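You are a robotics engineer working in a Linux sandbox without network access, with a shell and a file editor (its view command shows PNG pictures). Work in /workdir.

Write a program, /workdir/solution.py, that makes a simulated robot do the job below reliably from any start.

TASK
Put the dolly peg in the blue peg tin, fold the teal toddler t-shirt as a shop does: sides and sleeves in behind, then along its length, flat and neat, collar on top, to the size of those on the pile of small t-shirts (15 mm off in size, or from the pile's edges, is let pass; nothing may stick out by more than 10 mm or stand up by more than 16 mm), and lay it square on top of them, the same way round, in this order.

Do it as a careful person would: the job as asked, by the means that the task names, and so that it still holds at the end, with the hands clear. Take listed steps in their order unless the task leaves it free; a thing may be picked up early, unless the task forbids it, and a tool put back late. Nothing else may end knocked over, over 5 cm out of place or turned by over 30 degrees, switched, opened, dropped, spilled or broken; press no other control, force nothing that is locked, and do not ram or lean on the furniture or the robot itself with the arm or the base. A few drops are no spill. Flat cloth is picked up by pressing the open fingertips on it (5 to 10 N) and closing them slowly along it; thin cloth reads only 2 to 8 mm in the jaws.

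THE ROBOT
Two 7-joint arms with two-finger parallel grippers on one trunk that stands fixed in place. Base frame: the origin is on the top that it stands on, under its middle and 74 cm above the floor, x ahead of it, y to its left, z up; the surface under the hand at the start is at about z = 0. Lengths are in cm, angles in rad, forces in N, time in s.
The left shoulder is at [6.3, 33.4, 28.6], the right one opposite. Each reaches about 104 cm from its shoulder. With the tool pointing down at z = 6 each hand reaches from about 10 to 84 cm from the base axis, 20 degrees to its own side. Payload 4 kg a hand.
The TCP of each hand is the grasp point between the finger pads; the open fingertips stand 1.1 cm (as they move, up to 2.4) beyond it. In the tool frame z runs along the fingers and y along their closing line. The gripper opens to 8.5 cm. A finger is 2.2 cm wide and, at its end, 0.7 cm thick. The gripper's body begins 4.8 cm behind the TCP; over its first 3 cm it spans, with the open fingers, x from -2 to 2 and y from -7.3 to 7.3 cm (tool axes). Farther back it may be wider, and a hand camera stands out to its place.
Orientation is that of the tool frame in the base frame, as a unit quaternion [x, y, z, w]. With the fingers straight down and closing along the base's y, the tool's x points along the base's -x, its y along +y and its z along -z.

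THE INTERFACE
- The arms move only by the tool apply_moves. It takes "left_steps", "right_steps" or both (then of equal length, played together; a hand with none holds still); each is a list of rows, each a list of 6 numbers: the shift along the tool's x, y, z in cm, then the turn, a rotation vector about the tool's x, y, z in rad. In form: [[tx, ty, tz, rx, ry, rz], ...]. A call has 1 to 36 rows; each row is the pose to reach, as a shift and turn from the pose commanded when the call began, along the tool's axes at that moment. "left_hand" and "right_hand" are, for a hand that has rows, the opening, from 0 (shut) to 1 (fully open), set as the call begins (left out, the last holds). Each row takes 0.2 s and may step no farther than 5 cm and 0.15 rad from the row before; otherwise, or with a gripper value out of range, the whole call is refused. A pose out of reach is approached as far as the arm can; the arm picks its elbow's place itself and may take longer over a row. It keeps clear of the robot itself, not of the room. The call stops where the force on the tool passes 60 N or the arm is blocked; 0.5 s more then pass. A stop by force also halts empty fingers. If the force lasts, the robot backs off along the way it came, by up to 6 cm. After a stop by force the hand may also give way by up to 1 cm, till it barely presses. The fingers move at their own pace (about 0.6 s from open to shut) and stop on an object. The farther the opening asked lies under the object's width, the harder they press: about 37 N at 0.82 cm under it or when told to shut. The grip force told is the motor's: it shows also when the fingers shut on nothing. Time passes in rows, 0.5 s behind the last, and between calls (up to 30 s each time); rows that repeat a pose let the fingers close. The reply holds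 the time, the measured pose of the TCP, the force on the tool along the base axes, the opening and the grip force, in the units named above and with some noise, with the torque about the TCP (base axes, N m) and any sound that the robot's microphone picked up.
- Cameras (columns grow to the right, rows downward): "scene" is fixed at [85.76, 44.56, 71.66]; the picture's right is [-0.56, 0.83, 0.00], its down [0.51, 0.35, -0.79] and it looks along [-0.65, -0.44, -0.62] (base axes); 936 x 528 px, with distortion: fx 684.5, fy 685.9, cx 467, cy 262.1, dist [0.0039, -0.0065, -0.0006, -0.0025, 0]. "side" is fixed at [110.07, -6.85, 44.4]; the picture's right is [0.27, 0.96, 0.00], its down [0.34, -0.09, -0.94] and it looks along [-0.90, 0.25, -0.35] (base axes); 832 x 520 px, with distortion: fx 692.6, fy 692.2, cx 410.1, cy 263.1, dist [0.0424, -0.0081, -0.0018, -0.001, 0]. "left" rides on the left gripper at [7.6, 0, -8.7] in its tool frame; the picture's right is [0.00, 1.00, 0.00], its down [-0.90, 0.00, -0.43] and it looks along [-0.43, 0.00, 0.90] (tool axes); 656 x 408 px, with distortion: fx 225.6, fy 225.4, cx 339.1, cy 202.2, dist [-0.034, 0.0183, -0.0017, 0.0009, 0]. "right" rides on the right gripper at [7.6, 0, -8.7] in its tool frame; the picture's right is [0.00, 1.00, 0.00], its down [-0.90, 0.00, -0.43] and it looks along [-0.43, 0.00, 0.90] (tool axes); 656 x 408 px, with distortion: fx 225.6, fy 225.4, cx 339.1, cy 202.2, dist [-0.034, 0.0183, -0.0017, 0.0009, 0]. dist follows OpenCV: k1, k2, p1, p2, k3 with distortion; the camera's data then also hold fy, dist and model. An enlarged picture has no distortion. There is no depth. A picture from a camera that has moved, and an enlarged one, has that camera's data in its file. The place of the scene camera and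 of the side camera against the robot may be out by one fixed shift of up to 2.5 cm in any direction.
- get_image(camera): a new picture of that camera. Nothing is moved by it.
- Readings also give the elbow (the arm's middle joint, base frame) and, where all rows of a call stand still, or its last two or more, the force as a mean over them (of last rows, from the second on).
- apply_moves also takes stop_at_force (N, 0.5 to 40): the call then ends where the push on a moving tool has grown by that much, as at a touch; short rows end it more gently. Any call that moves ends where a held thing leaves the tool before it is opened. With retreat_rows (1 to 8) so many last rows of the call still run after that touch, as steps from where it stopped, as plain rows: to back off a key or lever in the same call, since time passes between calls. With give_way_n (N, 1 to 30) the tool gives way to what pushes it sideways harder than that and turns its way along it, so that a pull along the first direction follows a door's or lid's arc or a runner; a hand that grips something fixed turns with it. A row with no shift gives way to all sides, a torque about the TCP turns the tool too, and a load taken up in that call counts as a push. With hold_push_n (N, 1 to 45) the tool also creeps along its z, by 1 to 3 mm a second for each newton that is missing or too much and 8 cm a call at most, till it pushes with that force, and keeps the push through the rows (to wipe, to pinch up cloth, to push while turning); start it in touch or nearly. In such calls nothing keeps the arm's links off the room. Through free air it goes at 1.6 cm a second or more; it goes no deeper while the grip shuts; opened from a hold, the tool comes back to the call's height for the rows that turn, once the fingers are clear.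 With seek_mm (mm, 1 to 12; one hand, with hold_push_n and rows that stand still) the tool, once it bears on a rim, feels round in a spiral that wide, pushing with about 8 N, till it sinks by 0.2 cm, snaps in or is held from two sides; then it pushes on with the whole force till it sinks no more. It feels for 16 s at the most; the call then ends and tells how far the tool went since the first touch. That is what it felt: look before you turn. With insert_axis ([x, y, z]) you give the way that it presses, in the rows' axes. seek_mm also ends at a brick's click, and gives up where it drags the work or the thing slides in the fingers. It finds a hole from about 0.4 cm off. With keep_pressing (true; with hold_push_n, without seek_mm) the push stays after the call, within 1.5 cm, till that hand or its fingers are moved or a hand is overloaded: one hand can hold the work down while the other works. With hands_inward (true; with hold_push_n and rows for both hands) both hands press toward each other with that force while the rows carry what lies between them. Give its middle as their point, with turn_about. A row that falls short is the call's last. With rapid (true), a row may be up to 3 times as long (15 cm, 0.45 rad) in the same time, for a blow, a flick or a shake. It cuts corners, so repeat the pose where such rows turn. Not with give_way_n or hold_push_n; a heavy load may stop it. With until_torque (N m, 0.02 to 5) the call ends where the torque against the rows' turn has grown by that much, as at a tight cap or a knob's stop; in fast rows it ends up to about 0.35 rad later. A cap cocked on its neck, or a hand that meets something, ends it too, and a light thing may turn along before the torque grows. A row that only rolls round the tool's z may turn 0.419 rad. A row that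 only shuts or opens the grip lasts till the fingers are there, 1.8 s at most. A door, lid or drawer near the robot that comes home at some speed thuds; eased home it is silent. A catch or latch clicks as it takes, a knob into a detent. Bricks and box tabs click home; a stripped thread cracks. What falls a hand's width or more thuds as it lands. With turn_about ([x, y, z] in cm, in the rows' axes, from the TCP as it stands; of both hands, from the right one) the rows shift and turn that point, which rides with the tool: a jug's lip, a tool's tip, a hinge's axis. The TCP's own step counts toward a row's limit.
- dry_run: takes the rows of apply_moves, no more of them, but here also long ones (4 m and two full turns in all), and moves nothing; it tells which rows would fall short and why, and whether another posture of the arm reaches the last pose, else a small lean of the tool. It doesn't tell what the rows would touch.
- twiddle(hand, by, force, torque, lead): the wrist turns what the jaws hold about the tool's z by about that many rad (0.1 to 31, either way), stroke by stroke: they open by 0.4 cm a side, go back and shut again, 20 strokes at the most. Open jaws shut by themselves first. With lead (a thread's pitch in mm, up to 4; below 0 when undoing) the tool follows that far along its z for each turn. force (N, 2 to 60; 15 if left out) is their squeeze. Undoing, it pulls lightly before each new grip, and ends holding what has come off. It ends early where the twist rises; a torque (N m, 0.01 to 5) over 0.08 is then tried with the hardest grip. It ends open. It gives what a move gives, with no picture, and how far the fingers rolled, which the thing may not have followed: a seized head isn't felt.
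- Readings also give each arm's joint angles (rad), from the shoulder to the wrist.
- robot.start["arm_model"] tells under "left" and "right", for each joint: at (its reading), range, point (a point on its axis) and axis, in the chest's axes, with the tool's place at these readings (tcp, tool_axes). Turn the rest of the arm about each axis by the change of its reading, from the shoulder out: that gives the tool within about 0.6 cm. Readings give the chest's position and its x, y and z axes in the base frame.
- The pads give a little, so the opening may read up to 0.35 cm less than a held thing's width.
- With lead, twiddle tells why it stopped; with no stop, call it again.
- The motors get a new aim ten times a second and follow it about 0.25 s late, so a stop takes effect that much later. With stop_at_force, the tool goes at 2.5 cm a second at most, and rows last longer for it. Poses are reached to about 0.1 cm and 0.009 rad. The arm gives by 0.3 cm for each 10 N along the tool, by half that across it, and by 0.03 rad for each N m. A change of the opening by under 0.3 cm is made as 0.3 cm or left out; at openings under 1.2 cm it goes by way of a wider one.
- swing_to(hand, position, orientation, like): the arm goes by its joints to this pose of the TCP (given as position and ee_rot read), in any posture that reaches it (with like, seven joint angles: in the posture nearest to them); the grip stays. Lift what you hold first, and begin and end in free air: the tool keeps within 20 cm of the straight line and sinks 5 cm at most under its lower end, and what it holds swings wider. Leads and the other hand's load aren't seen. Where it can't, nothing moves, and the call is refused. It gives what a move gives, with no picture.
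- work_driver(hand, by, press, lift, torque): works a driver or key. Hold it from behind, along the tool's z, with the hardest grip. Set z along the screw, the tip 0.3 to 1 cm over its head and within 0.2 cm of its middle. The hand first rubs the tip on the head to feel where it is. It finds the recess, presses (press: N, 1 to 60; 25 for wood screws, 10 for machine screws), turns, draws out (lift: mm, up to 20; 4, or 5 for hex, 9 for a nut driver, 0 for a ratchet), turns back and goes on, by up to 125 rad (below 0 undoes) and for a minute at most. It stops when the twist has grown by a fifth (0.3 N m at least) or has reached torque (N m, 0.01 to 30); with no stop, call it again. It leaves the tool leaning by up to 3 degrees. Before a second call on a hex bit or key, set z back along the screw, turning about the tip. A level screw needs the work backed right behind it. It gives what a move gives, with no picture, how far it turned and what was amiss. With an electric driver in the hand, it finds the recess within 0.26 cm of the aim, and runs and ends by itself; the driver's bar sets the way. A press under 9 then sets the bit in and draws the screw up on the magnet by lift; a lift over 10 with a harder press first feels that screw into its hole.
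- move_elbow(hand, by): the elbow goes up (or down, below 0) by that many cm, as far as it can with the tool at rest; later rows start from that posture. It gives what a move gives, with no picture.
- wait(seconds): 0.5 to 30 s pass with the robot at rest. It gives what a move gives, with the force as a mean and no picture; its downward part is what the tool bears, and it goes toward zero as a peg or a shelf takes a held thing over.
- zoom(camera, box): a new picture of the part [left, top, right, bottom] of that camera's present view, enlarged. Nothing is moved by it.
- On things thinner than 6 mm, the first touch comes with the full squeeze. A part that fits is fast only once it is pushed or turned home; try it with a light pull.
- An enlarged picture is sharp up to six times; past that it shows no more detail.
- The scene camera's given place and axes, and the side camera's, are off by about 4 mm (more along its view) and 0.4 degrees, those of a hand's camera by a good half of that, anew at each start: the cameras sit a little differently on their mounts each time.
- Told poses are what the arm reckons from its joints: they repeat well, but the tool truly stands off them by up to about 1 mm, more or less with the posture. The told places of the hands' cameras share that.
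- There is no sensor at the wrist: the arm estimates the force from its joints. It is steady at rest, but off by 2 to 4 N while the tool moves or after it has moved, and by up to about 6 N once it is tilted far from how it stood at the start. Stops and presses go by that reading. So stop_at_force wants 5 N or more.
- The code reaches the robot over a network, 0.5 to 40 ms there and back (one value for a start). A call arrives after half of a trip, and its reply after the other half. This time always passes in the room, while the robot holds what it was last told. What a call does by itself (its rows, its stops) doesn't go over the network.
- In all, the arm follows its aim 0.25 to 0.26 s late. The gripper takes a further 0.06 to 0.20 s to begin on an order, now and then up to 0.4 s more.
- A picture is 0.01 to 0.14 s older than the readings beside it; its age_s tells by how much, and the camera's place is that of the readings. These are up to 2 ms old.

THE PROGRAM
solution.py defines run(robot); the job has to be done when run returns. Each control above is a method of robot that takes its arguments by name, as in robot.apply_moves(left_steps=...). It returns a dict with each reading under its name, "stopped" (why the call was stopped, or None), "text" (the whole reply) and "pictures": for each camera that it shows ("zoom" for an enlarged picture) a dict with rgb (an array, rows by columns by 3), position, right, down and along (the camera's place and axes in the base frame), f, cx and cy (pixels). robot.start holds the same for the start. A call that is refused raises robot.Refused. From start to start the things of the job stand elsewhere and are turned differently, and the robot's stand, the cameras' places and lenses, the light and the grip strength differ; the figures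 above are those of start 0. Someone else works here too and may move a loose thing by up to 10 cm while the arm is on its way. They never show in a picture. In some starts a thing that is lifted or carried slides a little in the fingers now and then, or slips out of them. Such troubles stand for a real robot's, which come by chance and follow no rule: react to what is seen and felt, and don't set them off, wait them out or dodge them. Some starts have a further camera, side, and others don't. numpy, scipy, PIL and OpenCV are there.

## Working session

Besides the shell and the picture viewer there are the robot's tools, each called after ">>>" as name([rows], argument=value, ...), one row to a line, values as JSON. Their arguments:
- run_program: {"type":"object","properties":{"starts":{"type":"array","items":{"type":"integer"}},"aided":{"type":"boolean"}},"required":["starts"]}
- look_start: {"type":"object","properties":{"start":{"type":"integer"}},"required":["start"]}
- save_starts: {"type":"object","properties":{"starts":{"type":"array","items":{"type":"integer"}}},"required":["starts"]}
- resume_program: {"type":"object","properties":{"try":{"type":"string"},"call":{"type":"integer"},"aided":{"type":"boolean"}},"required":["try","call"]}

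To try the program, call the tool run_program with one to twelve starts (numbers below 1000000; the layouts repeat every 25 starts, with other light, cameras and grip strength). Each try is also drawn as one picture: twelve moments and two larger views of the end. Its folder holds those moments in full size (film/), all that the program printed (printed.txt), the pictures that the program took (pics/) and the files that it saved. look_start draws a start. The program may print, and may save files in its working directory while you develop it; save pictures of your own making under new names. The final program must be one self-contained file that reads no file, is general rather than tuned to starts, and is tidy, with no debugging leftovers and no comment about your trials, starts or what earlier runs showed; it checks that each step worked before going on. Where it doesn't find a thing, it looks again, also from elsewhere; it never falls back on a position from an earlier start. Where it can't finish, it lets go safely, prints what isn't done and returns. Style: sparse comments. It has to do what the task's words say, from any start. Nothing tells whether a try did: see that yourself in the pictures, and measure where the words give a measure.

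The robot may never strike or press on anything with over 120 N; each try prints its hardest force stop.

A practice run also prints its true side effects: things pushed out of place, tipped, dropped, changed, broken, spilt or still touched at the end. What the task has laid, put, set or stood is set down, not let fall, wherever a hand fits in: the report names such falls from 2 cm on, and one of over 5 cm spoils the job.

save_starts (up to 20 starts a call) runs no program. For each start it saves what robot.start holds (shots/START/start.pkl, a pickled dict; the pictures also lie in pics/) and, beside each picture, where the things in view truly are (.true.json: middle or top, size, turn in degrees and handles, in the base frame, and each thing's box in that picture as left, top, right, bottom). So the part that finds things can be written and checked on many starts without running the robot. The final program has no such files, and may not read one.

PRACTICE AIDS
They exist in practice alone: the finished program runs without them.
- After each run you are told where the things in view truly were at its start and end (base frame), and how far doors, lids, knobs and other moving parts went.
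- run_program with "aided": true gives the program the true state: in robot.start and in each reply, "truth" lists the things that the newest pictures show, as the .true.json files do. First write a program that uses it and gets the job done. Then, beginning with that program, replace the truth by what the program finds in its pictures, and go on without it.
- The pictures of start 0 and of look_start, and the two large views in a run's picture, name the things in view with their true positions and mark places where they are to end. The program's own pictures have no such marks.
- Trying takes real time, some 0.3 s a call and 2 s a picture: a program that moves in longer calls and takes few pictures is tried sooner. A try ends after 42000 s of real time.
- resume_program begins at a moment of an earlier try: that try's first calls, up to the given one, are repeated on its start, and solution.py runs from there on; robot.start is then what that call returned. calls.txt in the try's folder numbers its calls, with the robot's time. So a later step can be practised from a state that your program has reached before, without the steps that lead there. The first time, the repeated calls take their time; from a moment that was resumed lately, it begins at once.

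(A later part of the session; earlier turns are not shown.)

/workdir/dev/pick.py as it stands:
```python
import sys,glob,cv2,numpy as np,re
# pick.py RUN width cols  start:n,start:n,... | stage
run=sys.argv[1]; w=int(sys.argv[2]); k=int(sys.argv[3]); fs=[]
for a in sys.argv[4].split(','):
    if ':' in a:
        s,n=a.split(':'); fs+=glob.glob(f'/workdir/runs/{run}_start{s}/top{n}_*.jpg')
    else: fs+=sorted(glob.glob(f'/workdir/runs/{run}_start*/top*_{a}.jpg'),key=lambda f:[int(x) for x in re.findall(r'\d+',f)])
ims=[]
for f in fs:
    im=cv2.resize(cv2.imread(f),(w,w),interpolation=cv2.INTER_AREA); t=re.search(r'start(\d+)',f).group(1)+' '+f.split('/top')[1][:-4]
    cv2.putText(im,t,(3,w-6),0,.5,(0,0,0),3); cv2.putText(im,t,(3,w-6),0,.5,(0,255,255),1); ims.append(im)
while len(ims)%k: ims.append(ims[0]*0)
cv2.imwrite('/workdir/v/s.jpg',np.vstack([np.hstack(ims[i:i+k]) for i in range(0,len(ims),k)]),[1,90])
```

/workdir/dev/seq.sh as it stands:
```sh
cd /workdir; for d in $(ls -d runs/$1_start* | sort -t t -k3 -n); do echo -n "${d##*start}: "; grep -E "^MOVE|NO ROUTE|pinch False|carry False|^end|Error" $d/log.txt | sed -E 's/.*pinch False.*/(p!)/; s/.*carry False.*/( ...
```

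>>> run_program(starts=[600,601,603,604,605,607,609,610,611,616,617,619], aided=true)

```text
start 600: the program ran to its end; ended at 937 s after 437 calls; force stops 0; side effects: none; picture: runs/042_start600/film.png
truly, at the start (base frame, cm): dolly peg middle [49.2, -2.4, 0.8], turned -30.0 degrees; peg tin top [42.7, 11.6, 0.4], turned 165.0 degrees; teal toddler t-shirt middle [10.7, 15.0, 2.3], its own corners (two of the hem, then the upper outer ends) [[6.9, 6.7, 0.2], [15.8, 8.7, 1.5], [21.1, 14.0, 1.1], [0.6, 18.4, 0.1]], the middle of its top edge [20.0, 21.4, 1.5], 24% lying open; folded red t-shirt middle [27.5, -19.0, 3.0], turned -65.0 degrees; folded cream t-shirt middle [28.1, -19.6, 1.0], turned -68.0 degrees; blue peg tin middle [42.7, 11.6, 1.8], turned 165.0 degrees
truly, at the end (base frame, cm): dolly peg middle [43.0, 11.9, 1.2], turned -16.0 degrees; peg tin top [42.7, 11.8, 0.4], turned 164.0 degrees; teal toddler t-shirt middle [26.3, -19.3, 5.2], its own corners (two of the hem, then the upper outer ends) [[32.8, -9.7, 4.5], [36.8, -21.2, 5.2], [27.7, -16.3, 5.5], [30.4, -23.1, 5.0]], the middle of its top edge [34.3, -14.8, 4.3], 27% lying open; folded red t-shirt middle [27.5, -19.0, 3.0], turned -65.0 degrees
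truly, parts that move: brown carton right wall turns from 90 (shut) to 0 (open) degrees: 2 at the start, 2 to 2 on the way, 2 at the end; brown carton right bottom flap turns from 90 (shut) to 0 (open) degrees: -0 at the start, -0 to -0 on the way, -0 at the end; brown carton back top flap turns from 90 (shut) to 0 (open) degrees: 0 at the start, 0 to 0 on the way, 0 at the end; brown carton back wall turns from 90 (shut) to 0 (open) degrees: 178 at the start, 178 to 178 on the way, 178 at the end; brown carton back bottom flap turns from 90 (shut) to 0 (open) degrees: 0 at the start, 0 to 0 on the way, 0 at the end
The peg is in the tin and the t-shirt lies folded on the pile.

start 601: the program ran to its end; ended at 967 s after 453 calls; force stops 0; side effects: none; picture: runs/042_start601/film.png
truly, at the start (base frame, cm): dolly peg middle [50.2, 8.6, 0.8], turned 22.0 degrees; peg tin top [46.1, 21.7, 0.4], turned 7.0 degrees; teal toddler t-shirt middle [22.0, -3.6, 2.3], its own corners (two of the hem, then the upper outer ends) [[22.3, -12.7, 0.2], [29.4, -6.9, 1.5], [31.7, 0.3, 1.1], [11.4, -5.1, 0.1]], the middle of its top edge [27.3, 6.4, 1.5], 24% lying open; folded red t-shirt middle [48.3, -9.9, 3.0], turned -21.0 degrees; blue peg tin middle [46.1, 21.7, 1.8], turned 7.0 degrees; folded cream t-shirt middle [49.2, -9.9, 1.0], turned -24.0 degrees
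truly, at the end (base frame, cm): dolly peg middle [46.5, 21.9, 1.2], turned 6.0 degrees; peg tin top [46.2, 21.8, 0.4], turned 7.0 degrees; teal toddler t-shirt middle [47.8, -11.6, 5.1], its own corners (two of the hem, then the upper outer ends) [[44.2, -1.0, 5.2], [57.7, -3.5, 5.1], [44.6, -7.2, 4.7], [50.8, -10.9, 5.6]], the middle of its top edge [53.4, -3.7, 4.7], 29% lying open; blue peg tin middle [46.2, 21.8, 1.8], turned 7.0 degrees
truly, parts that move: brown carton right top flap turns from 90 (shut) to 0 (open) degrees: -0 at the start, -0 to -0 on the way, -0 at the end; brown carton right wall turns from 90 (shut) to 0 (open) degrees: 2 at the start, 2 to 2 on the way, 2 at the end; brown carton back top flap turns from 90 (shut) to 0 (open) degrees: 0 at the start, 0 to 0 on the way, 0 at the end; brown carton back wall turns from 90 (shut) to 0 (open) degrees: 178 at the start, 178 to 178 on the way, 178 at the end
The peg is in the tin and the t-shirt lies folded on the pile.

start 603: the program ran to its end; ended at 1167 s after 587 calls; force stops 0; side effects: none; picture: runs/042_start603/film.png
truly, at the start (base frame, cm): dolly peg middle [49.0, -4.2, 0.8], turned -53.0 degrees; peg tin top [48.9, 13.3, 0.4], turned -58.0 degrees; teal toddler t-shirt middle [18.5, 3.2, 2.3], its own corners (two of the hem, then the upper outer ends) [[13.3, -4.3, 0.2], [22.4, -3.8, 1.5], [28.5, 0.5, 1.1], [9.0, 8.3, 0.1]], the middle of its top edge [28.7, 8.0, 1.5], 24% lying open; folded red t-shirt middle [30.3, -14.7, 3.0], turned -68.0 degrees; folded cream t-shirt middle [30.9, -15.4, 1.0], turned -70.0 degrees; blue peg tin middle [48.9, 13.3, 1.8], turned -58.0 degrees
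truly, at the end (base frame, cm): dolly peg middle [49.0, 13.7, 1.2], turned -58.0 degrees; peg tin top [48.8, 13.4, 0.4], turned -58.0 degrees; teal toddler t-shirt middle [29.0, -14.4, 5.1], its own corners (two of the hem, then the upper outer ends) [[34.6, -3.4, 3.0], [38.4, -18.5, 4.4], [31.4, -9.5, 5.5], [33.5, -18.0, 5.2]], the middle of its top edge [38.6, -9.9, 4.2], 31% lying open
truly, parts that move: brown carton back top flap turns from 90 (shut) to 0 (open) degrees: 0 at the start, 0 to 0 on the way, 0 at the end; brown carton right wall turns from 90 (shut) to 0 (open) degrees: 2 at the start, 2 to 2 on the way, 2 at the end; brown carton right bottom flap turns from 90 (shut) to 0 (open) degrees: -0 at the start, -0 to -0 on the way, -0 at the end; brown carton back wall turns from 90 (shut) to 0 (open) degrees: 178 at the start, 178 to 178 on the way, 178 at the end; brown carton right top flap turns from 90 (shut) to 0 (open) degrees: -0 at the start, -0 to -0 on the way, -0 at the end
The peg is in the tin and the t-shirt lies folded on the pile.

start 604: the program ran to its end; ended at 902 s after 426 calls; force stops 0; side effects: none; picture: runs/042_start604/film.png
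truly, at the start (base frame, cm): dolly peg middle [41.3, 8.3, 0.8], turned -19.0 degrees; peg tin top [51.6, 25.3, 0.4], turned -21.0 degrees; teal toddler t-shirt middle [20.9, 2.7, 2.3], its own corners (two of the hem, then the upper outer ends) [[22.0, -6.3, 0.2], [28.5, 0.1, 1.5], [30.2, 7.4, 1.1], [10.4, 0.1, 0.1]], the middle of its top edge [25.2, 13.1, 1.5], 24% lying open; blue peg tin middle [51.6, 25.3, 1.8], turned -21.0 degrees; folded red t-shirt middle [42.5, -12.1, 3.0], turned 12.0 degrees; folded cream t-shirt middle [42.7, -11.4, 1.0], turned 10.0 degrees
truly, at the end (base frame, cm): dolly peg middle [52.0, 25.8, 1.2], turned -22.0 degrees; peg tin top [51.7, 25.5, 0.4], turned -22.0 degrees; teal toddler t-shirt middle [42.8, -13.6, 5.2], its own corners (two of the hem, then the upper outer ends) [[34.1, -4.7, 4.3], [46.8, -4.6, 4.5], [38.8, -10.5, 6.1], [47.5, -10.7, 5.4]], the middle of its top edge [38.5, -4.3, 4.4], 28% lying open; blue peg tin middle [51.7, 25.5, 1.8], turned -22.0 degrees
truly, parts that move: brown carton right top flap turns from 90 (shut) to 0 (open) degrees: -0 at the start, -0 to -0 on the way, -0 at the end
The peg is in the tin and the t-shirt lies folded on the pile.

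start 605: the program ran to its end; ended at 604 s after 316 calls; force stops 0; side effects: duck tee on the floor; picture: runs/042_start605/film.png
truly, at the start (base frame, cm): dolly peg middle [35.5, -10.1, 0.8], turned -48.0 degrees; peg tin top [45.9, -4.5, 0.4], turned -40.0 degrees; teal toddler t-shirt middle [15.4, 9.6, 2.3], its own corners (two of the hem, then the upper outer ends) [[13.8, 0.8, 0.2], [22.0, 4.9, 1.5], [25.7, 11.3, 1.1], [4.7, 10.3, 0.1]], the middle of its top edge [22.7, 18.2, 1.5], 24% lying open; blue peg tin middle [45.9, -4.5, 1.8], turned -40.0 degrees; folded red t-shirt middle [16.7, -12.8, 3.0], turned -59.0 degrees; folded cream t-shirt middle [17.4, -13.2, 1.0], turned -62.0 degrees
truly, at the end (base frame, cm): dolly peg middle [46.9, -4.5, 1.2], turned -39.0 degrees; peg tin top [46.2, -4.2, 0.4], turned -38.0 degrees; teal toddler t-shirt middle [69.9, 0.7, -72.5], its own corners (two of the hem, then the upper outer ends) [[70.7, -11.9, -73.8], [56.6, -2.7, -73.2], [56.1, 6.8, -72.5], [85.4, -8.4, -73.0]], the middle of its top edge [76.0, 6.9, -73.7], 40% lying open; blue peg tin middle [46.2, -4.2, 1.8], turned -38.0 degrees; folded red t-shirt middle [16.7, -12.8, 3.0], turned -59.0 degrees; folded cream t-shirt middle [17.4, -13.2, 1.0], turned -62.0 degrees
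Not finished (the t-shirt is not found): the t-shirt is not neatly folded on the pile.

start 607: the program ran to its end; ended at 503 s after 254 calls; force stops 0; side effects: none; picture: runs/042_start607/film.png
truly, at the start (base frame, cm): dolly peg middle [42.3, -6.6, 0.8], turned -35.0 degrees; peg tin top [43.5, 9.6, 0.4], turned -52.0 degrees; teal toddler t-shirt middle [12.9, 9.8, 2.3], its own corners (two of the hem, then the upper outer ends) [[8.6, 1.8, 0.2], [17.6, 3.3, 1.5], [23.2, 8.3, 1.1], [2.9, 13.7, 0.1]], the middle of its top edge [22.4, 15.7, 1.5], 24% lying open; blue peg tin middle [43.5, 9.6, 1.8], turned -52.0 degrees; folded red t-shirt middle [20.6, -16.9, 3.0], turned -54.0 degrees; folded cream t-shirt middle [21.4, -17.2, 1.0], turned -57.0 degrees
truly, at the end (base frame, cm): dolly peg middle [43.1, 9.4, 1.2], turned -52.0 degrees; peg tin top [43.4, 9.0, 0.4], turned -52.0 degrees; teal toddler t-shirt middle [19.4, -17.7, 5.1], its own corners (two of the hem, then the upper outer ends) [[23.1, -5.7, 3.5], [30.7, -17.1, 4.6], [21.0, -14.7, 6.6], [22.8, -19.4, 5.5]], the middle of its top edge [27.3, -12.4, 4.4], 28% lying open
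The peg is in the tin and the t-shirt lies folded on the pile.

start 609: the program ran to its end; ended at 1228 s after 531 calls; force stops 0; side effects: none; picture: runs/042_start609/film.png
truly, at the start (base frame, cm): dolly peg middle [37.0, -20.4, 0.8], turned -100.0 degrees; peg tin top [54.0, -18.1, 0.4], turned 110.0 degrees; teal toddler t-shirt middle [21.4, 3.5, 2.3], its own corners (two of the hem, then the upper outer ends) [[12.8, 0.7, 0.2], [20.3, -4.5, 1.5], [27.8, -4.7, 1.1], [17.0, 13.3, 0.1]], the middle of its top edge [32.4, 1.2, 1.5], 24% lying open; blue peg tin middle [54.0, -18.1, 1.8], turned 110.0 degrees; folded red t-shirt middle [18.7, -15.8, 3.0], turned -79.0 degrees
truly, at the end (base frame, cm): dolly peg middle [53.9, -18.2, 1.2], turned -70.0 degrees; peg tin top [54.0, -18.1, 0.4], turned 110.0 degrees; teal toddler t-shirt middle [17.0, -16.5, 5.1], its own corners (two of the hem, then the upper outer ends) [[24.3, -6.2, 4.4], [26.5, -19.4, 4.2], [19.6, -12.3, 5.7], [20.0, -18.8, 4.9]], the middle of its top edge [26.6, -13.9, 4.2], 29% lying open; blue peg tin middle [54.0, -18.1, 1.8], turned 110.0 degrees
truly, parts that move: brown carton right top flap turns from 90 (shut) to 0 (open) degrees: -0 at the start, -0 to -0 on the way, -0 at the end; brown carton back top flap turns from 90 (shut) to 0 (open) degrees: 0 at the start, 0 to 0 on the way, 0 at the end; brown carton right wall turns from 90 (shut) to 0 (open) degrees: 2 at the start, 2 to 2 on the way, 2 at the end; brown carton back wall turns from 90 (shut) to 0 (open) degrees: 178 at the start, 178 to 178 on the way, 178 at the end; brown carton right bottom flap turns from 90 (shut) to 0 (open) degrees: -0 at the start, -0 to -0 on the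 way, -0 at the end; brown carton front top flap turns from 90 (shut) to 0 (open) degrees: 0 at the start, 0 to 0 on the way, 0 at the end; brown carton back bottom flap turns from 90 (shut) to 0 (open) degrees: 0 at the start, 0 to 0 on the way, 0 at the end
The peg is in the tin and the t-shirt lies folded on the pile.

start 610: the program ran to its end; ended at 785 s after 418 calls; force stops 0; side effects: none; picture: runs/042_start610/film.png
truly, at the start (base frame, cm): dolly peg middle [37.4, -3.6, 0.8], turned 154.0 degrees; peg tin top [49.4, 3.7, 0.4], turned -47.0 degrees; teal toddler t-shirt middle [14.1, 9.4, 2.3], its own corners (two of the hem, then the upper outer ends) [[10.0, 1.3, 0.2], [19.0, 3.0, 1.5], [24.5, 8.2, 1.1], [4.0, 13.1, 0.1]], the middle of its top edge [23.5, 15.6, 1.5], 24% lying open; blue peg tin middle [49.4, 3.7, 1.8], turned -47.0 degrees; folded red t-shirt middle [21.5, -18.0, 3.0], turned -29.0 degrees; folded cream t-shirt middle [22.0, -17.6, 1.0], turned -31.0 degrees
truly, at the end (base frame, cm): dolly peg middle [50.1, 4.1, 1.2], turned 131.0 degrees; peg tin top [50.1, 4.0, 0.4], turned -49.0 degrees; teal toddler t-shirt middle [20.1, -19.8, 5.0], its own corners (two of the hem, then the upper outer ends) [[17.3, -6.8, 4.0], [27.2, -14.7, 4.7], [20.1, -15.7, 5.1], [24.8, -21.4, 5.0]], the middle of its top edge [24.4, -9.8, 4.2], 30% lying open
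The peg is in the tin and the t-shirt lies folded on the pile.

start 611: the program ran to its end; ended at 795 s after 400 calls; force stops 0; side effects: none; picture: runs/042_start611/film.png
truly, at the start (base frame, cm): dolly peg middle [38.3, -21.7, 0.8], turned -42.0 degrees; peg tin top [48.2, -18.5, 0.4], turned -22.0 degrees; teal toddler t-shirt middle [9.9, -16.0, 2.3], its own corners (two of the hem, then the upper outer ends) [[3.0, -22.0, 0.2], [12.0, -23.8, 1.5], [19.0, -21.1, 1.1], [2.0, -8.8, 0.1]], the middle of its top edge [20.9, -13.9, 1.5], 24% lying open; blue peg tin middle [48.2, -18.5, 1.8], turned -22.0 degrees; folded red t-shirt middle [22.6, -43.9, 3.0], turned -22.0 degrees; folded cream t-shirt middle [23.0, -43.4, 1.0], turned -25.0 degrees
truly, at the end (base frame, cm): dolly peg middle [48.5, -17.9, 1.2], turned -23.0 degrees; peg tin top [48.5, -18.1, 0.4], turned -24.0 degrees; teal toddler t-shirt middle [21.6, -46.0, 5.1], its own corners (two of the hem, then the upper outer ends) [[16.1, -35.0, 1.5], [31.2, -42.8, 4.3], [20.4, -45.1, 5.2], [23.5, -46.0, 5.1]], the middle of its top edge [26.8, -36.6, 4.2], 31% lying open
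truly, parts that move: brown carton right top flap turns from 90 (shut) to 0 (open) degrees: -0 at the start, -0 to -0 on the way, -0 at the end; brown carton back top flap turns from 90 (shut) to 0 (open) degrees: 0 at the start, 0 to 0 on the way, 0 at the end
The peg is in the tin and the t-shirt lies folded on the pile.

start 616: the program ran to its end; ended at 732 s after 354 calls; force stops 0; side effects: none; picture: runs/042_start616/film.png
truly, at the start (base frame, cm): dolly peg middle [47.5, -3.6, 0.8], turned 141.0 degrees; peg tin top [53.0, 8.3, 0.4], turned -73.0 degrees; teal toddler t-shirt middle [10.7, 12.6, 2.3], its own corners (two of the hem, then the upper outer ends) [[7.4, 4.2, 0.2], [16.2, 6.7, 1.5], [21.1, 12.3, 1.1], [0.4, 15.4, 0.1]], the middle of its top edge [19.5, 19.7, 1.5], 24% lying open; blue peg tin middle [53.0, 8.3, 1.8], turned -73.0 degrees; folded red t-shirt middle [25.8, -12.7, 3.0], turned -30.0 degrees; folded cream t-shirt middle [26.4, -12.3, 1.0], turned -32.0 degrees
truly, at the end (base frame, cm): dolly peg middle [53.2, 8.1, 1.2], turned 107.0 degrees; peg tin top [52.9, 8.1, 0.4], turned -73.0 degrees; teal toddler t-shirt middle [24.9, -14.1, 5.1], its own corners (two of the hem, then the upper outer ends) [[24.3, -2.5, 4.3], [32.0, -8.5, 4.8], [22.4, -10.8, 4.9], [29.3, -14.7, 5.4]], the middle of its top edge [31.1, -5.4, 4.2], 29% lying open
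truly, parts that move: brown carton right top flap turns from 90 (shut) to 0 (open) degrees: -0 at the start, -0 to -0 on the way, -0 at the end; brown carton back top flap turns from 90 (shut) to 0 (open) degrees: 0 at the start, 0 to 0 on the way, 0 at the end; brown carton right wall turns from 90 (shut) to 0 (open) degrees: 2 at the start, 2 to 2 on the way, 2 at the end; brown carton right bottom flap turns from 90 (shut) to 0 (open) degrees: -0 at the start, -0 to -0 on the way, -0 at the end; brown carton back wall turns from 90 (shut) to 0 (open) degrees: 178 at the start, 178 to 178 on the way, 178 at the end; brown carton back bottom flap turns from 90 (shut) to 0 (open) degrees: 0 at the start, 0 to 0 on the way, 0 at the end; brown carton front top flap turns from 90 (shut) to 0 (open) degrees: 0 at the start, 0 to 0 on the way, 0 at the end; brown carton left top flap turns from 90 (shut) to 0 (open) degrees: 0 at the start, 0 to 0 on the way, 0 at the end
The peg is in the tin and the t-shirt lies folded on the pile.

start 617: the program ran to its end; ended at 735 s after 362 calls; force stops 0; side effects: none; picture: runs/042_start617/film.png
truly, at the start (base frame, cm): dolly peg middle [40.7, -11.6, 0.8], turned -38.0 degrees; peg tin top [40.7, 2.8, 0.4], turned 115.0 degrees; teal toddler t-shirt middle [15.0, 8.9, 2.3], its own corners (two of the hem, then the upper outer ends) [[11.1, 0.7, 0.2], [20.1, 2.6, 1.5], [25.4, 7.9, 1.1], [4.9, 12.4, 0.1]], the middle of its top edge [24.3, 15.3, 1.5], 24% lying open; blue peg tin middle [40.7, 2.8, 1.8], turned 115.0 degrees; folded red t-shirt middle [19.4, -14.5, 3.0], turned -59.0 degrees; folded cream t-shirt middle [20.1, -15.0, 1.0], turned -61.0 degrees
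truly, at the end (base frame, cm): dolly peg middle [41.4, 2.9, 1.2], turned -67.0 degrees; peg tin top [41.0, 2.8, 0.4], turned 113.0 degrees; teal toddler t-shirt middle [18.4, -15.6, 5.1], its own corners (two of the hem, then the upper outer ends) [[22.0, -3.1, 4.7], [28.4, -19.5, 4.2], [19.0, -12.6, 5.3], [21.2, -18.4, 4.8]], the middle of its top edge [27.1, -9.8, 4.2], 32% lying open
The peg is in the tin and the t-shirt lies folded on the pile.

start 619: the program ran to its end; ended at 1022 s after 494 calls; force stops 0; side effects: none; picture: runs/042_start619/film.png
truly, at the start (base frame, cm): dolly peg middle [37.0, -7.7, 0.8], turned -21.0 degrees; peg tin top [58.1, 3.8, 0.4], turned -53.0 degrees; teal toddler t-shirt middle [18.0, 6.9, 2.3], its own corners (two of the hem, then the upper outer ends) [[12.1, 0.0, 0.2], [21.3, -0.4, 1.5], [27.8, 3.2, 1.1], [9.1, 13.0, 0.1]], the middle of its top edge [28.6, 10.7, 1.5], 24% lying open; blue peg tin middle [58.1, 3.8, 1.8], turned -53.0 degrees; folded red t-shirt middle [22.4, -19.3, 3.0], turned -80.0 degrees; folded cream t-shirt middle [22.5, -20.1, 1.0], turned -83.0 degrees
truly, at the end (base frame, cm): dolly peg middle [58.3, 3.7, 1.2], turned -52.0 degrees; peg tin top [58.1, 3.8, 0.4], turned -53.0 degrees; teal toddler t-shirt middle [20.4, -21.6, 5.1], its own corners (two of the hem, then the upper outer ends) [[30.9, -13.4, 4.1], [31.0, -27.1, 5.1], [21.4, -20.5, 4.9], [20.9, -27.9, 5.0]], the middle of its top edge [29.9, -19.4, 5.0], 29% lying open; folded red t-shirt middle [22.7, -21.8, 3.0], turned -82.0 degrees
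truly, parts that move: brown carton right wall turns from 90 (shut) to 0 (open) degrees: 2 at the start, 2 to 2 on the way, 2 at the end; brown carton right bottom flap turns from 90 (shut) to 0 (open) degrees: -0 at the start, -0 to -0 on the way, -0 at the end; brown carton back wall turns from 90 (shut) to 0 (open) degrees: 178 at the start, 178 to 178 on the way, 178 at the end
The peg is in the tin and the t-shirt lies folded on the pile.
```

```bash
cd /workdir; sh dev/seq.sh 042 | cut -c1-250; python3 dev/fin.py 042 | cut -c1-170
```

```text
600: kite kite hung side side side strip open open open cuffs open open side strip packet stacked end 4892 The peg is in the tin and the t-shirt lies folded on the pil
601: kite hung side kite cuffs open NR open open kite hung cuffs open open side strip packet stacked end 4874 The peg is in the tin and the t-shirt lies folded on the pil
603: kite hung cuffs open side strip packet stacked kite hung cuffs kite hung open side strip packet stacked end 5378 The peg is in the tin and the t-shirt lies folded on the pil
604: kite hung cuffs open open cuffs open NR kite hung cuffs open side (c!) side strip packet stacked end 4540 The peg is in the tin and the t-shirt lies folded on the pil
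605: kite hung cuffs open side strip packet stacked kite (c!) end 2950 Not finished (the t-shirt is not found): the t-shirt is not 
607: kite hung cuffs open side strip packet stacked end 2383 The peg is in the tin and the t-shirt lies folded on the pil
609: kite hung cuffs open side strip packet kite kite hung cuffs open side side NR side kite kite hung cuffs open side side side strip packet stacked end 6124 The peg is in the tin and the t-shirt lies folded on the pil
610: kite kite hung cuffs open side (c!) side strip packet stacked end 3901 The peg is in the tin and the t-shirt lies folded on the pil
611: kite hung kite hung cuffs open open side strip packet stacked end 3529 The peg is in the tin and the t-shirt lies folded on the pil
616: kite hung cuffs open side NR open NR kite hung open side strip packet stacked end 3224 The peg is in the tin and the t-shirt lies folded on the pil
617: kite kite hung kite hung open open open open side strip packet stacked end 3571 The peg is in the tin and the t-shirt lies folded on the pil
619: kite hung cuffs open side strip packet stacked kite kite hung kite hung cuffs open side strip packet stacked end 5193 The peg is in the tin and the t-shirt lies folded on the pil
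600 19 stack me [17.1,18.8] r0.6 off [0.1,0.1] max 1.4 | blk [0.1,0.2] da -5 tee [-0.1,-1.1] [[-8.2,-8.1],[7.7,-8.5],[8.9,6.5],[-7.8,7.9]] top 8.0
600 20 stack me [17.2,18.9] r0.4 off [0.0,0.2] max 1.1 | blk [-0.0,0.2] da -2 tee [-0.2,-1.0] [[-8.1,-8.2],[7.4,-8.8],[8.5,6.9],[-8.3,7.6]] top 7.6
600 21 stack me [17.1,18.9] r0.4 off [-0.0,0.2] max 1.1 | blk [-0.0,0.2] da -2 tee [-0.2,-1.1] [[-8.2,-8.3],[7.9,-8.3],[8.5,7.1],[-8.4,7.6]] top 7.6
600 22 press me [17.4,19.2] r0.3 off [-0.1,-0.2] max 0.8 | blk [-0.1,-0.2] da -1 tee [-0.2,-1.2] [[-8.3,-9.5],[7.5,-9.5],[8.4,7.0],[-8.5,7.5]] top 6.9
600 23 press me [17.3,19.3] r0.4 off [-0.1,-0.2] max 0.8 | blk [-0.1,-0.2] da -2 tee [-0.2,-1.2] [[-8.3,-9.5],[7.5,-9.5],[8.4,7.0],[-8.5,7.5]] top 6.9
601 19 stack me [18.0,19.1] r0.8 off [-0.2,-0.6] max 1.1
601 20 stack me [18.1,19.4] r0.7 off [-0.2,-0.6] max 1.0
601 21 stack me [18.2,19.3] r0.7 off [-0.2,-0.4] max 0.9
601 22 press me [18.5,19.4] r0.6 off [-0.1,-0.6] max 1.0
601 23 press me [18.4,19.4] r0.6 off [0.0,-0.6] max 1.0
603 10 stack me [18.0,19.3] r1.3 off [0.8,0.8] max 2.2
603 11 stack me [18.4,19.5] r1.0 off [0.2,0.6] max 1.4
603 12 stack me [18.6,19.5] r1.1 off [0.1,0.5] max 1.1
603 13 stack me [18.6,19.4] r1.1 off [0.0,0.5] max 1.1
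603 14 stack me [18.6,19.3] r1.0 off [0.1,0.4] max 1.0
603 15 press me [18.6,20.0] r1.1 off [0.0,-0.2] max 0.6
603 25 stack me [17.8,19.9] r0.9 off [-0.3,0.4] max 0.7
603 26 stack me [18.0,19.9] r0.9 off [-0.1,0.4] max 0.6
603 27 press me [18.2,20.5] r0.9 off [-0.2,0.2] max 0.5
603 28 press me [18.1,20.6] r1.0 off [-0.2,0.2] max 0.7
604 18 stack me [16.6,19.6] r0.9 off [-0.6,-0.2] max 2.2
604 19 stack me [16.9,20.1] r0.4 off [-0.2,0.1] max 1.1
604 20 stack me [16.9,20.1] r0.3 off [-0.2,0.1] max 1.0
604 21 press me [17.1,20.5] r0.2 off [-0.2,-0.1] max 0.8
604 22 press me [17.1,20.4] r0.2 off [-0.2,-0.1] max 0.8
605 10 stack me [17.1,18.4] r0.7 off [-0.2,-1.7] max 2.5
605 11 stack me [17.1,19.1] r0.5 off [-0.2,-1.0] max 1.6
605 12 stack me [17.2,19.1] r0.5 off [-0.2,-0.8] max 1.5
605 13 stack me [17.2,19.2] r0.4 off [-0.2,-0.5] max 1.3
605 14 stack me [17.2,19.3] r0.4 off [-0.2,-0.4] max 1.1
605 15 press me [17.5,19.4] r0.2 off [-0.1,-0.6] max 1.4
607 10 stack me [17.2,18.7] r0.9 off [0.2,-0.7] max 1.4
607 11 stack me [17.2,19.0] r0.9 off [0.0,-0.2] max 0.7
607 12 press me [17.4,19.0] r0.9 off [0.1,-0.5] max 0.8
607 13 press me [17.3,19.0] r0.9 off [0.2,-0.4] max 0.8
609 27 stack me [17.6,19.1] r0.8 off [0.6,-0.9] max 1.6
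609 28 stack me [17.6,19.3] r0.7 off [0.4,-0.3] max 1.0
609 29 stack me [17.6,19.4] r0.7 off [0.4,-0.2] max 0.9
609 30 stack me [17.6,19.4] r0.7 off [0.3,-0.2] max 0.9
609 31 stack me [17.6,19.5] r0.7 off [0.2,-0.2] max 0.9
609 32 press me [18.1,20.0] r0.5 off [0.2,-0.4] max 0.8
610 12 stack me [17.8,19.8] r0.4 off [-0.6,-0.7] max 1.1
610 13 stack me [17.8,20.4] r0.7 off [-0.4,-0.3] max 0.7
610 14 stack me [17.7,20.5] r0.8 off [-0.3,-0.2] max 0.7
610 15 press me [18.1,20.9] r0.6 off [-0.3,-0.6] max 1.1
610 16 stack me [18.0,20.8] r0.7 off [-0.2,-0.6] max 1.0
610 17 stack me [18.0,20.9] r0.7 off [-0.2,-0.4] max 0.9
610 18 press me [18.1,20.9] r0.7 off [-0.3,-0.6] max 1.1
610 19 press me [18.2,20.9] r0.7 off [-0.3,-0.6] max 1.1
611 13 stack me [18.6,18.7] r0.7 off [-0.4,-2.8] max 4.1
611 14 stack me [18.6,19.3] r0.8 off [-0.4,-1.4] max 2.1
611 15 stack me [18.6,19.6] r0.8 off [-0.4,-0.8] max 1.3
611 16 stack me [18.6,19.7] r0.9 off [-0.4,-0.5] max 0.8
611 17 stack me [18.7,20.2] r0.8 off [-0.2,-0.3] max 0.7
611 18 press me [18.7,20.9] r0.8 off [-0.2,-0.6] max 1.0
611 19 press me [18.7,20.9] r0.9 off [-0.2,-0.6] max 1.0
616 13 stack me [17.5,19.1] r0.6 off [-0.2,-0.7] max 1.3
616 14 stack me [17.7,19.5] r0.6 off [-0.0,-0.3] max 0.7
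616 15 stack me [17.9,19.6] r0.5 off [-0.1,-0.2] max 0.5
616 16 press me [17.9,19.8] r0.6 off [-0.1,-0.3] max 0.4
616 17 press me [17.9,19.7] r0.5 off [-0.1,-0.4] max 0.5
617 15 stack me [18.2,19.8] r0.6 off [0.4,-0.4] max 0.9
617 16 stack me [18.5,20.1] r0.4 off [0.2,-0.2] max 1.0 | blk [0.5,-0.4] da 2 tee [0.5,-1.6] [[-8.4,-8.8],[10.0,-9.2],[8.5,8.0],[-9.3,7.4]] top 7.4
617 17 stack me [18.6,20.0] r0.4 off [0.2,-0.2] max 0.9
617 18 stack me [18.5,20.0] r0.4 off [0.2,0.0] max 0.9
617 19 stack me [18.6,20.1] r0.3 off [0.1,0.0] max 0.8
617 20 press me [18.7,20.1] r0.3 off [0.2,-0.2] max 0.8
617 21 press me [18.7,20.2] r0.3 off [0.2,-0.2] max 0.8
619  9 stack me [17.6,19.2] r0.8 off [-0.2,-0.9] max 1.7
619 10 stack me [17.8,19.2] r0.7 off [-0.2,-0.7] max 1.6
619 11 stack me [17.8,19.2] r0.8 off [-0.2,-0.7] max 1.6
619 12 stack me [17.8,19.1] r0.8 off [-0.2,-0.7] max 1.5
619 13 stack me [17.7,19.2] r0.8 off [-0.2,-0.6] max 1.4
619 14 press me [17.6,20.1] r0.9 off [-0.2,-1.0] max 1.6
619 25 stack me [17.7,18.9] r0.7 off [-0.5,-0.4] max 1.1
619 26 stack me [18.0,18.9] r0.8 off [-0.4,-0.3] max 0.9
619 27 press me [17.9,19.1] r0.8 off [-0.3,-0.5] max 0.9
```

```bash
cd /workdir && cat > dev/last.py <<'E'
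import sys,glob,re,os
run=sys.argv[1]; out=[]
for d in sorted(glob.glob(f'/workdir/runs/{run}_start*')):
    fs=sorted(glob.glob(d+'/top*.jpg'),key=lambda f:int(re.search(r'top(\d+)',f).group(1)))
    out.append(d.split('start')[1]+':'+re.search(r'top(\d+)',fs[-1]).group(1))
os.system(f"python3 /workdir/dev/pick.py {run} {sys.argv[2]} 4 "+','.join(out))
E
python3 dev/last.py 042 400
```

```text
(no output)
```

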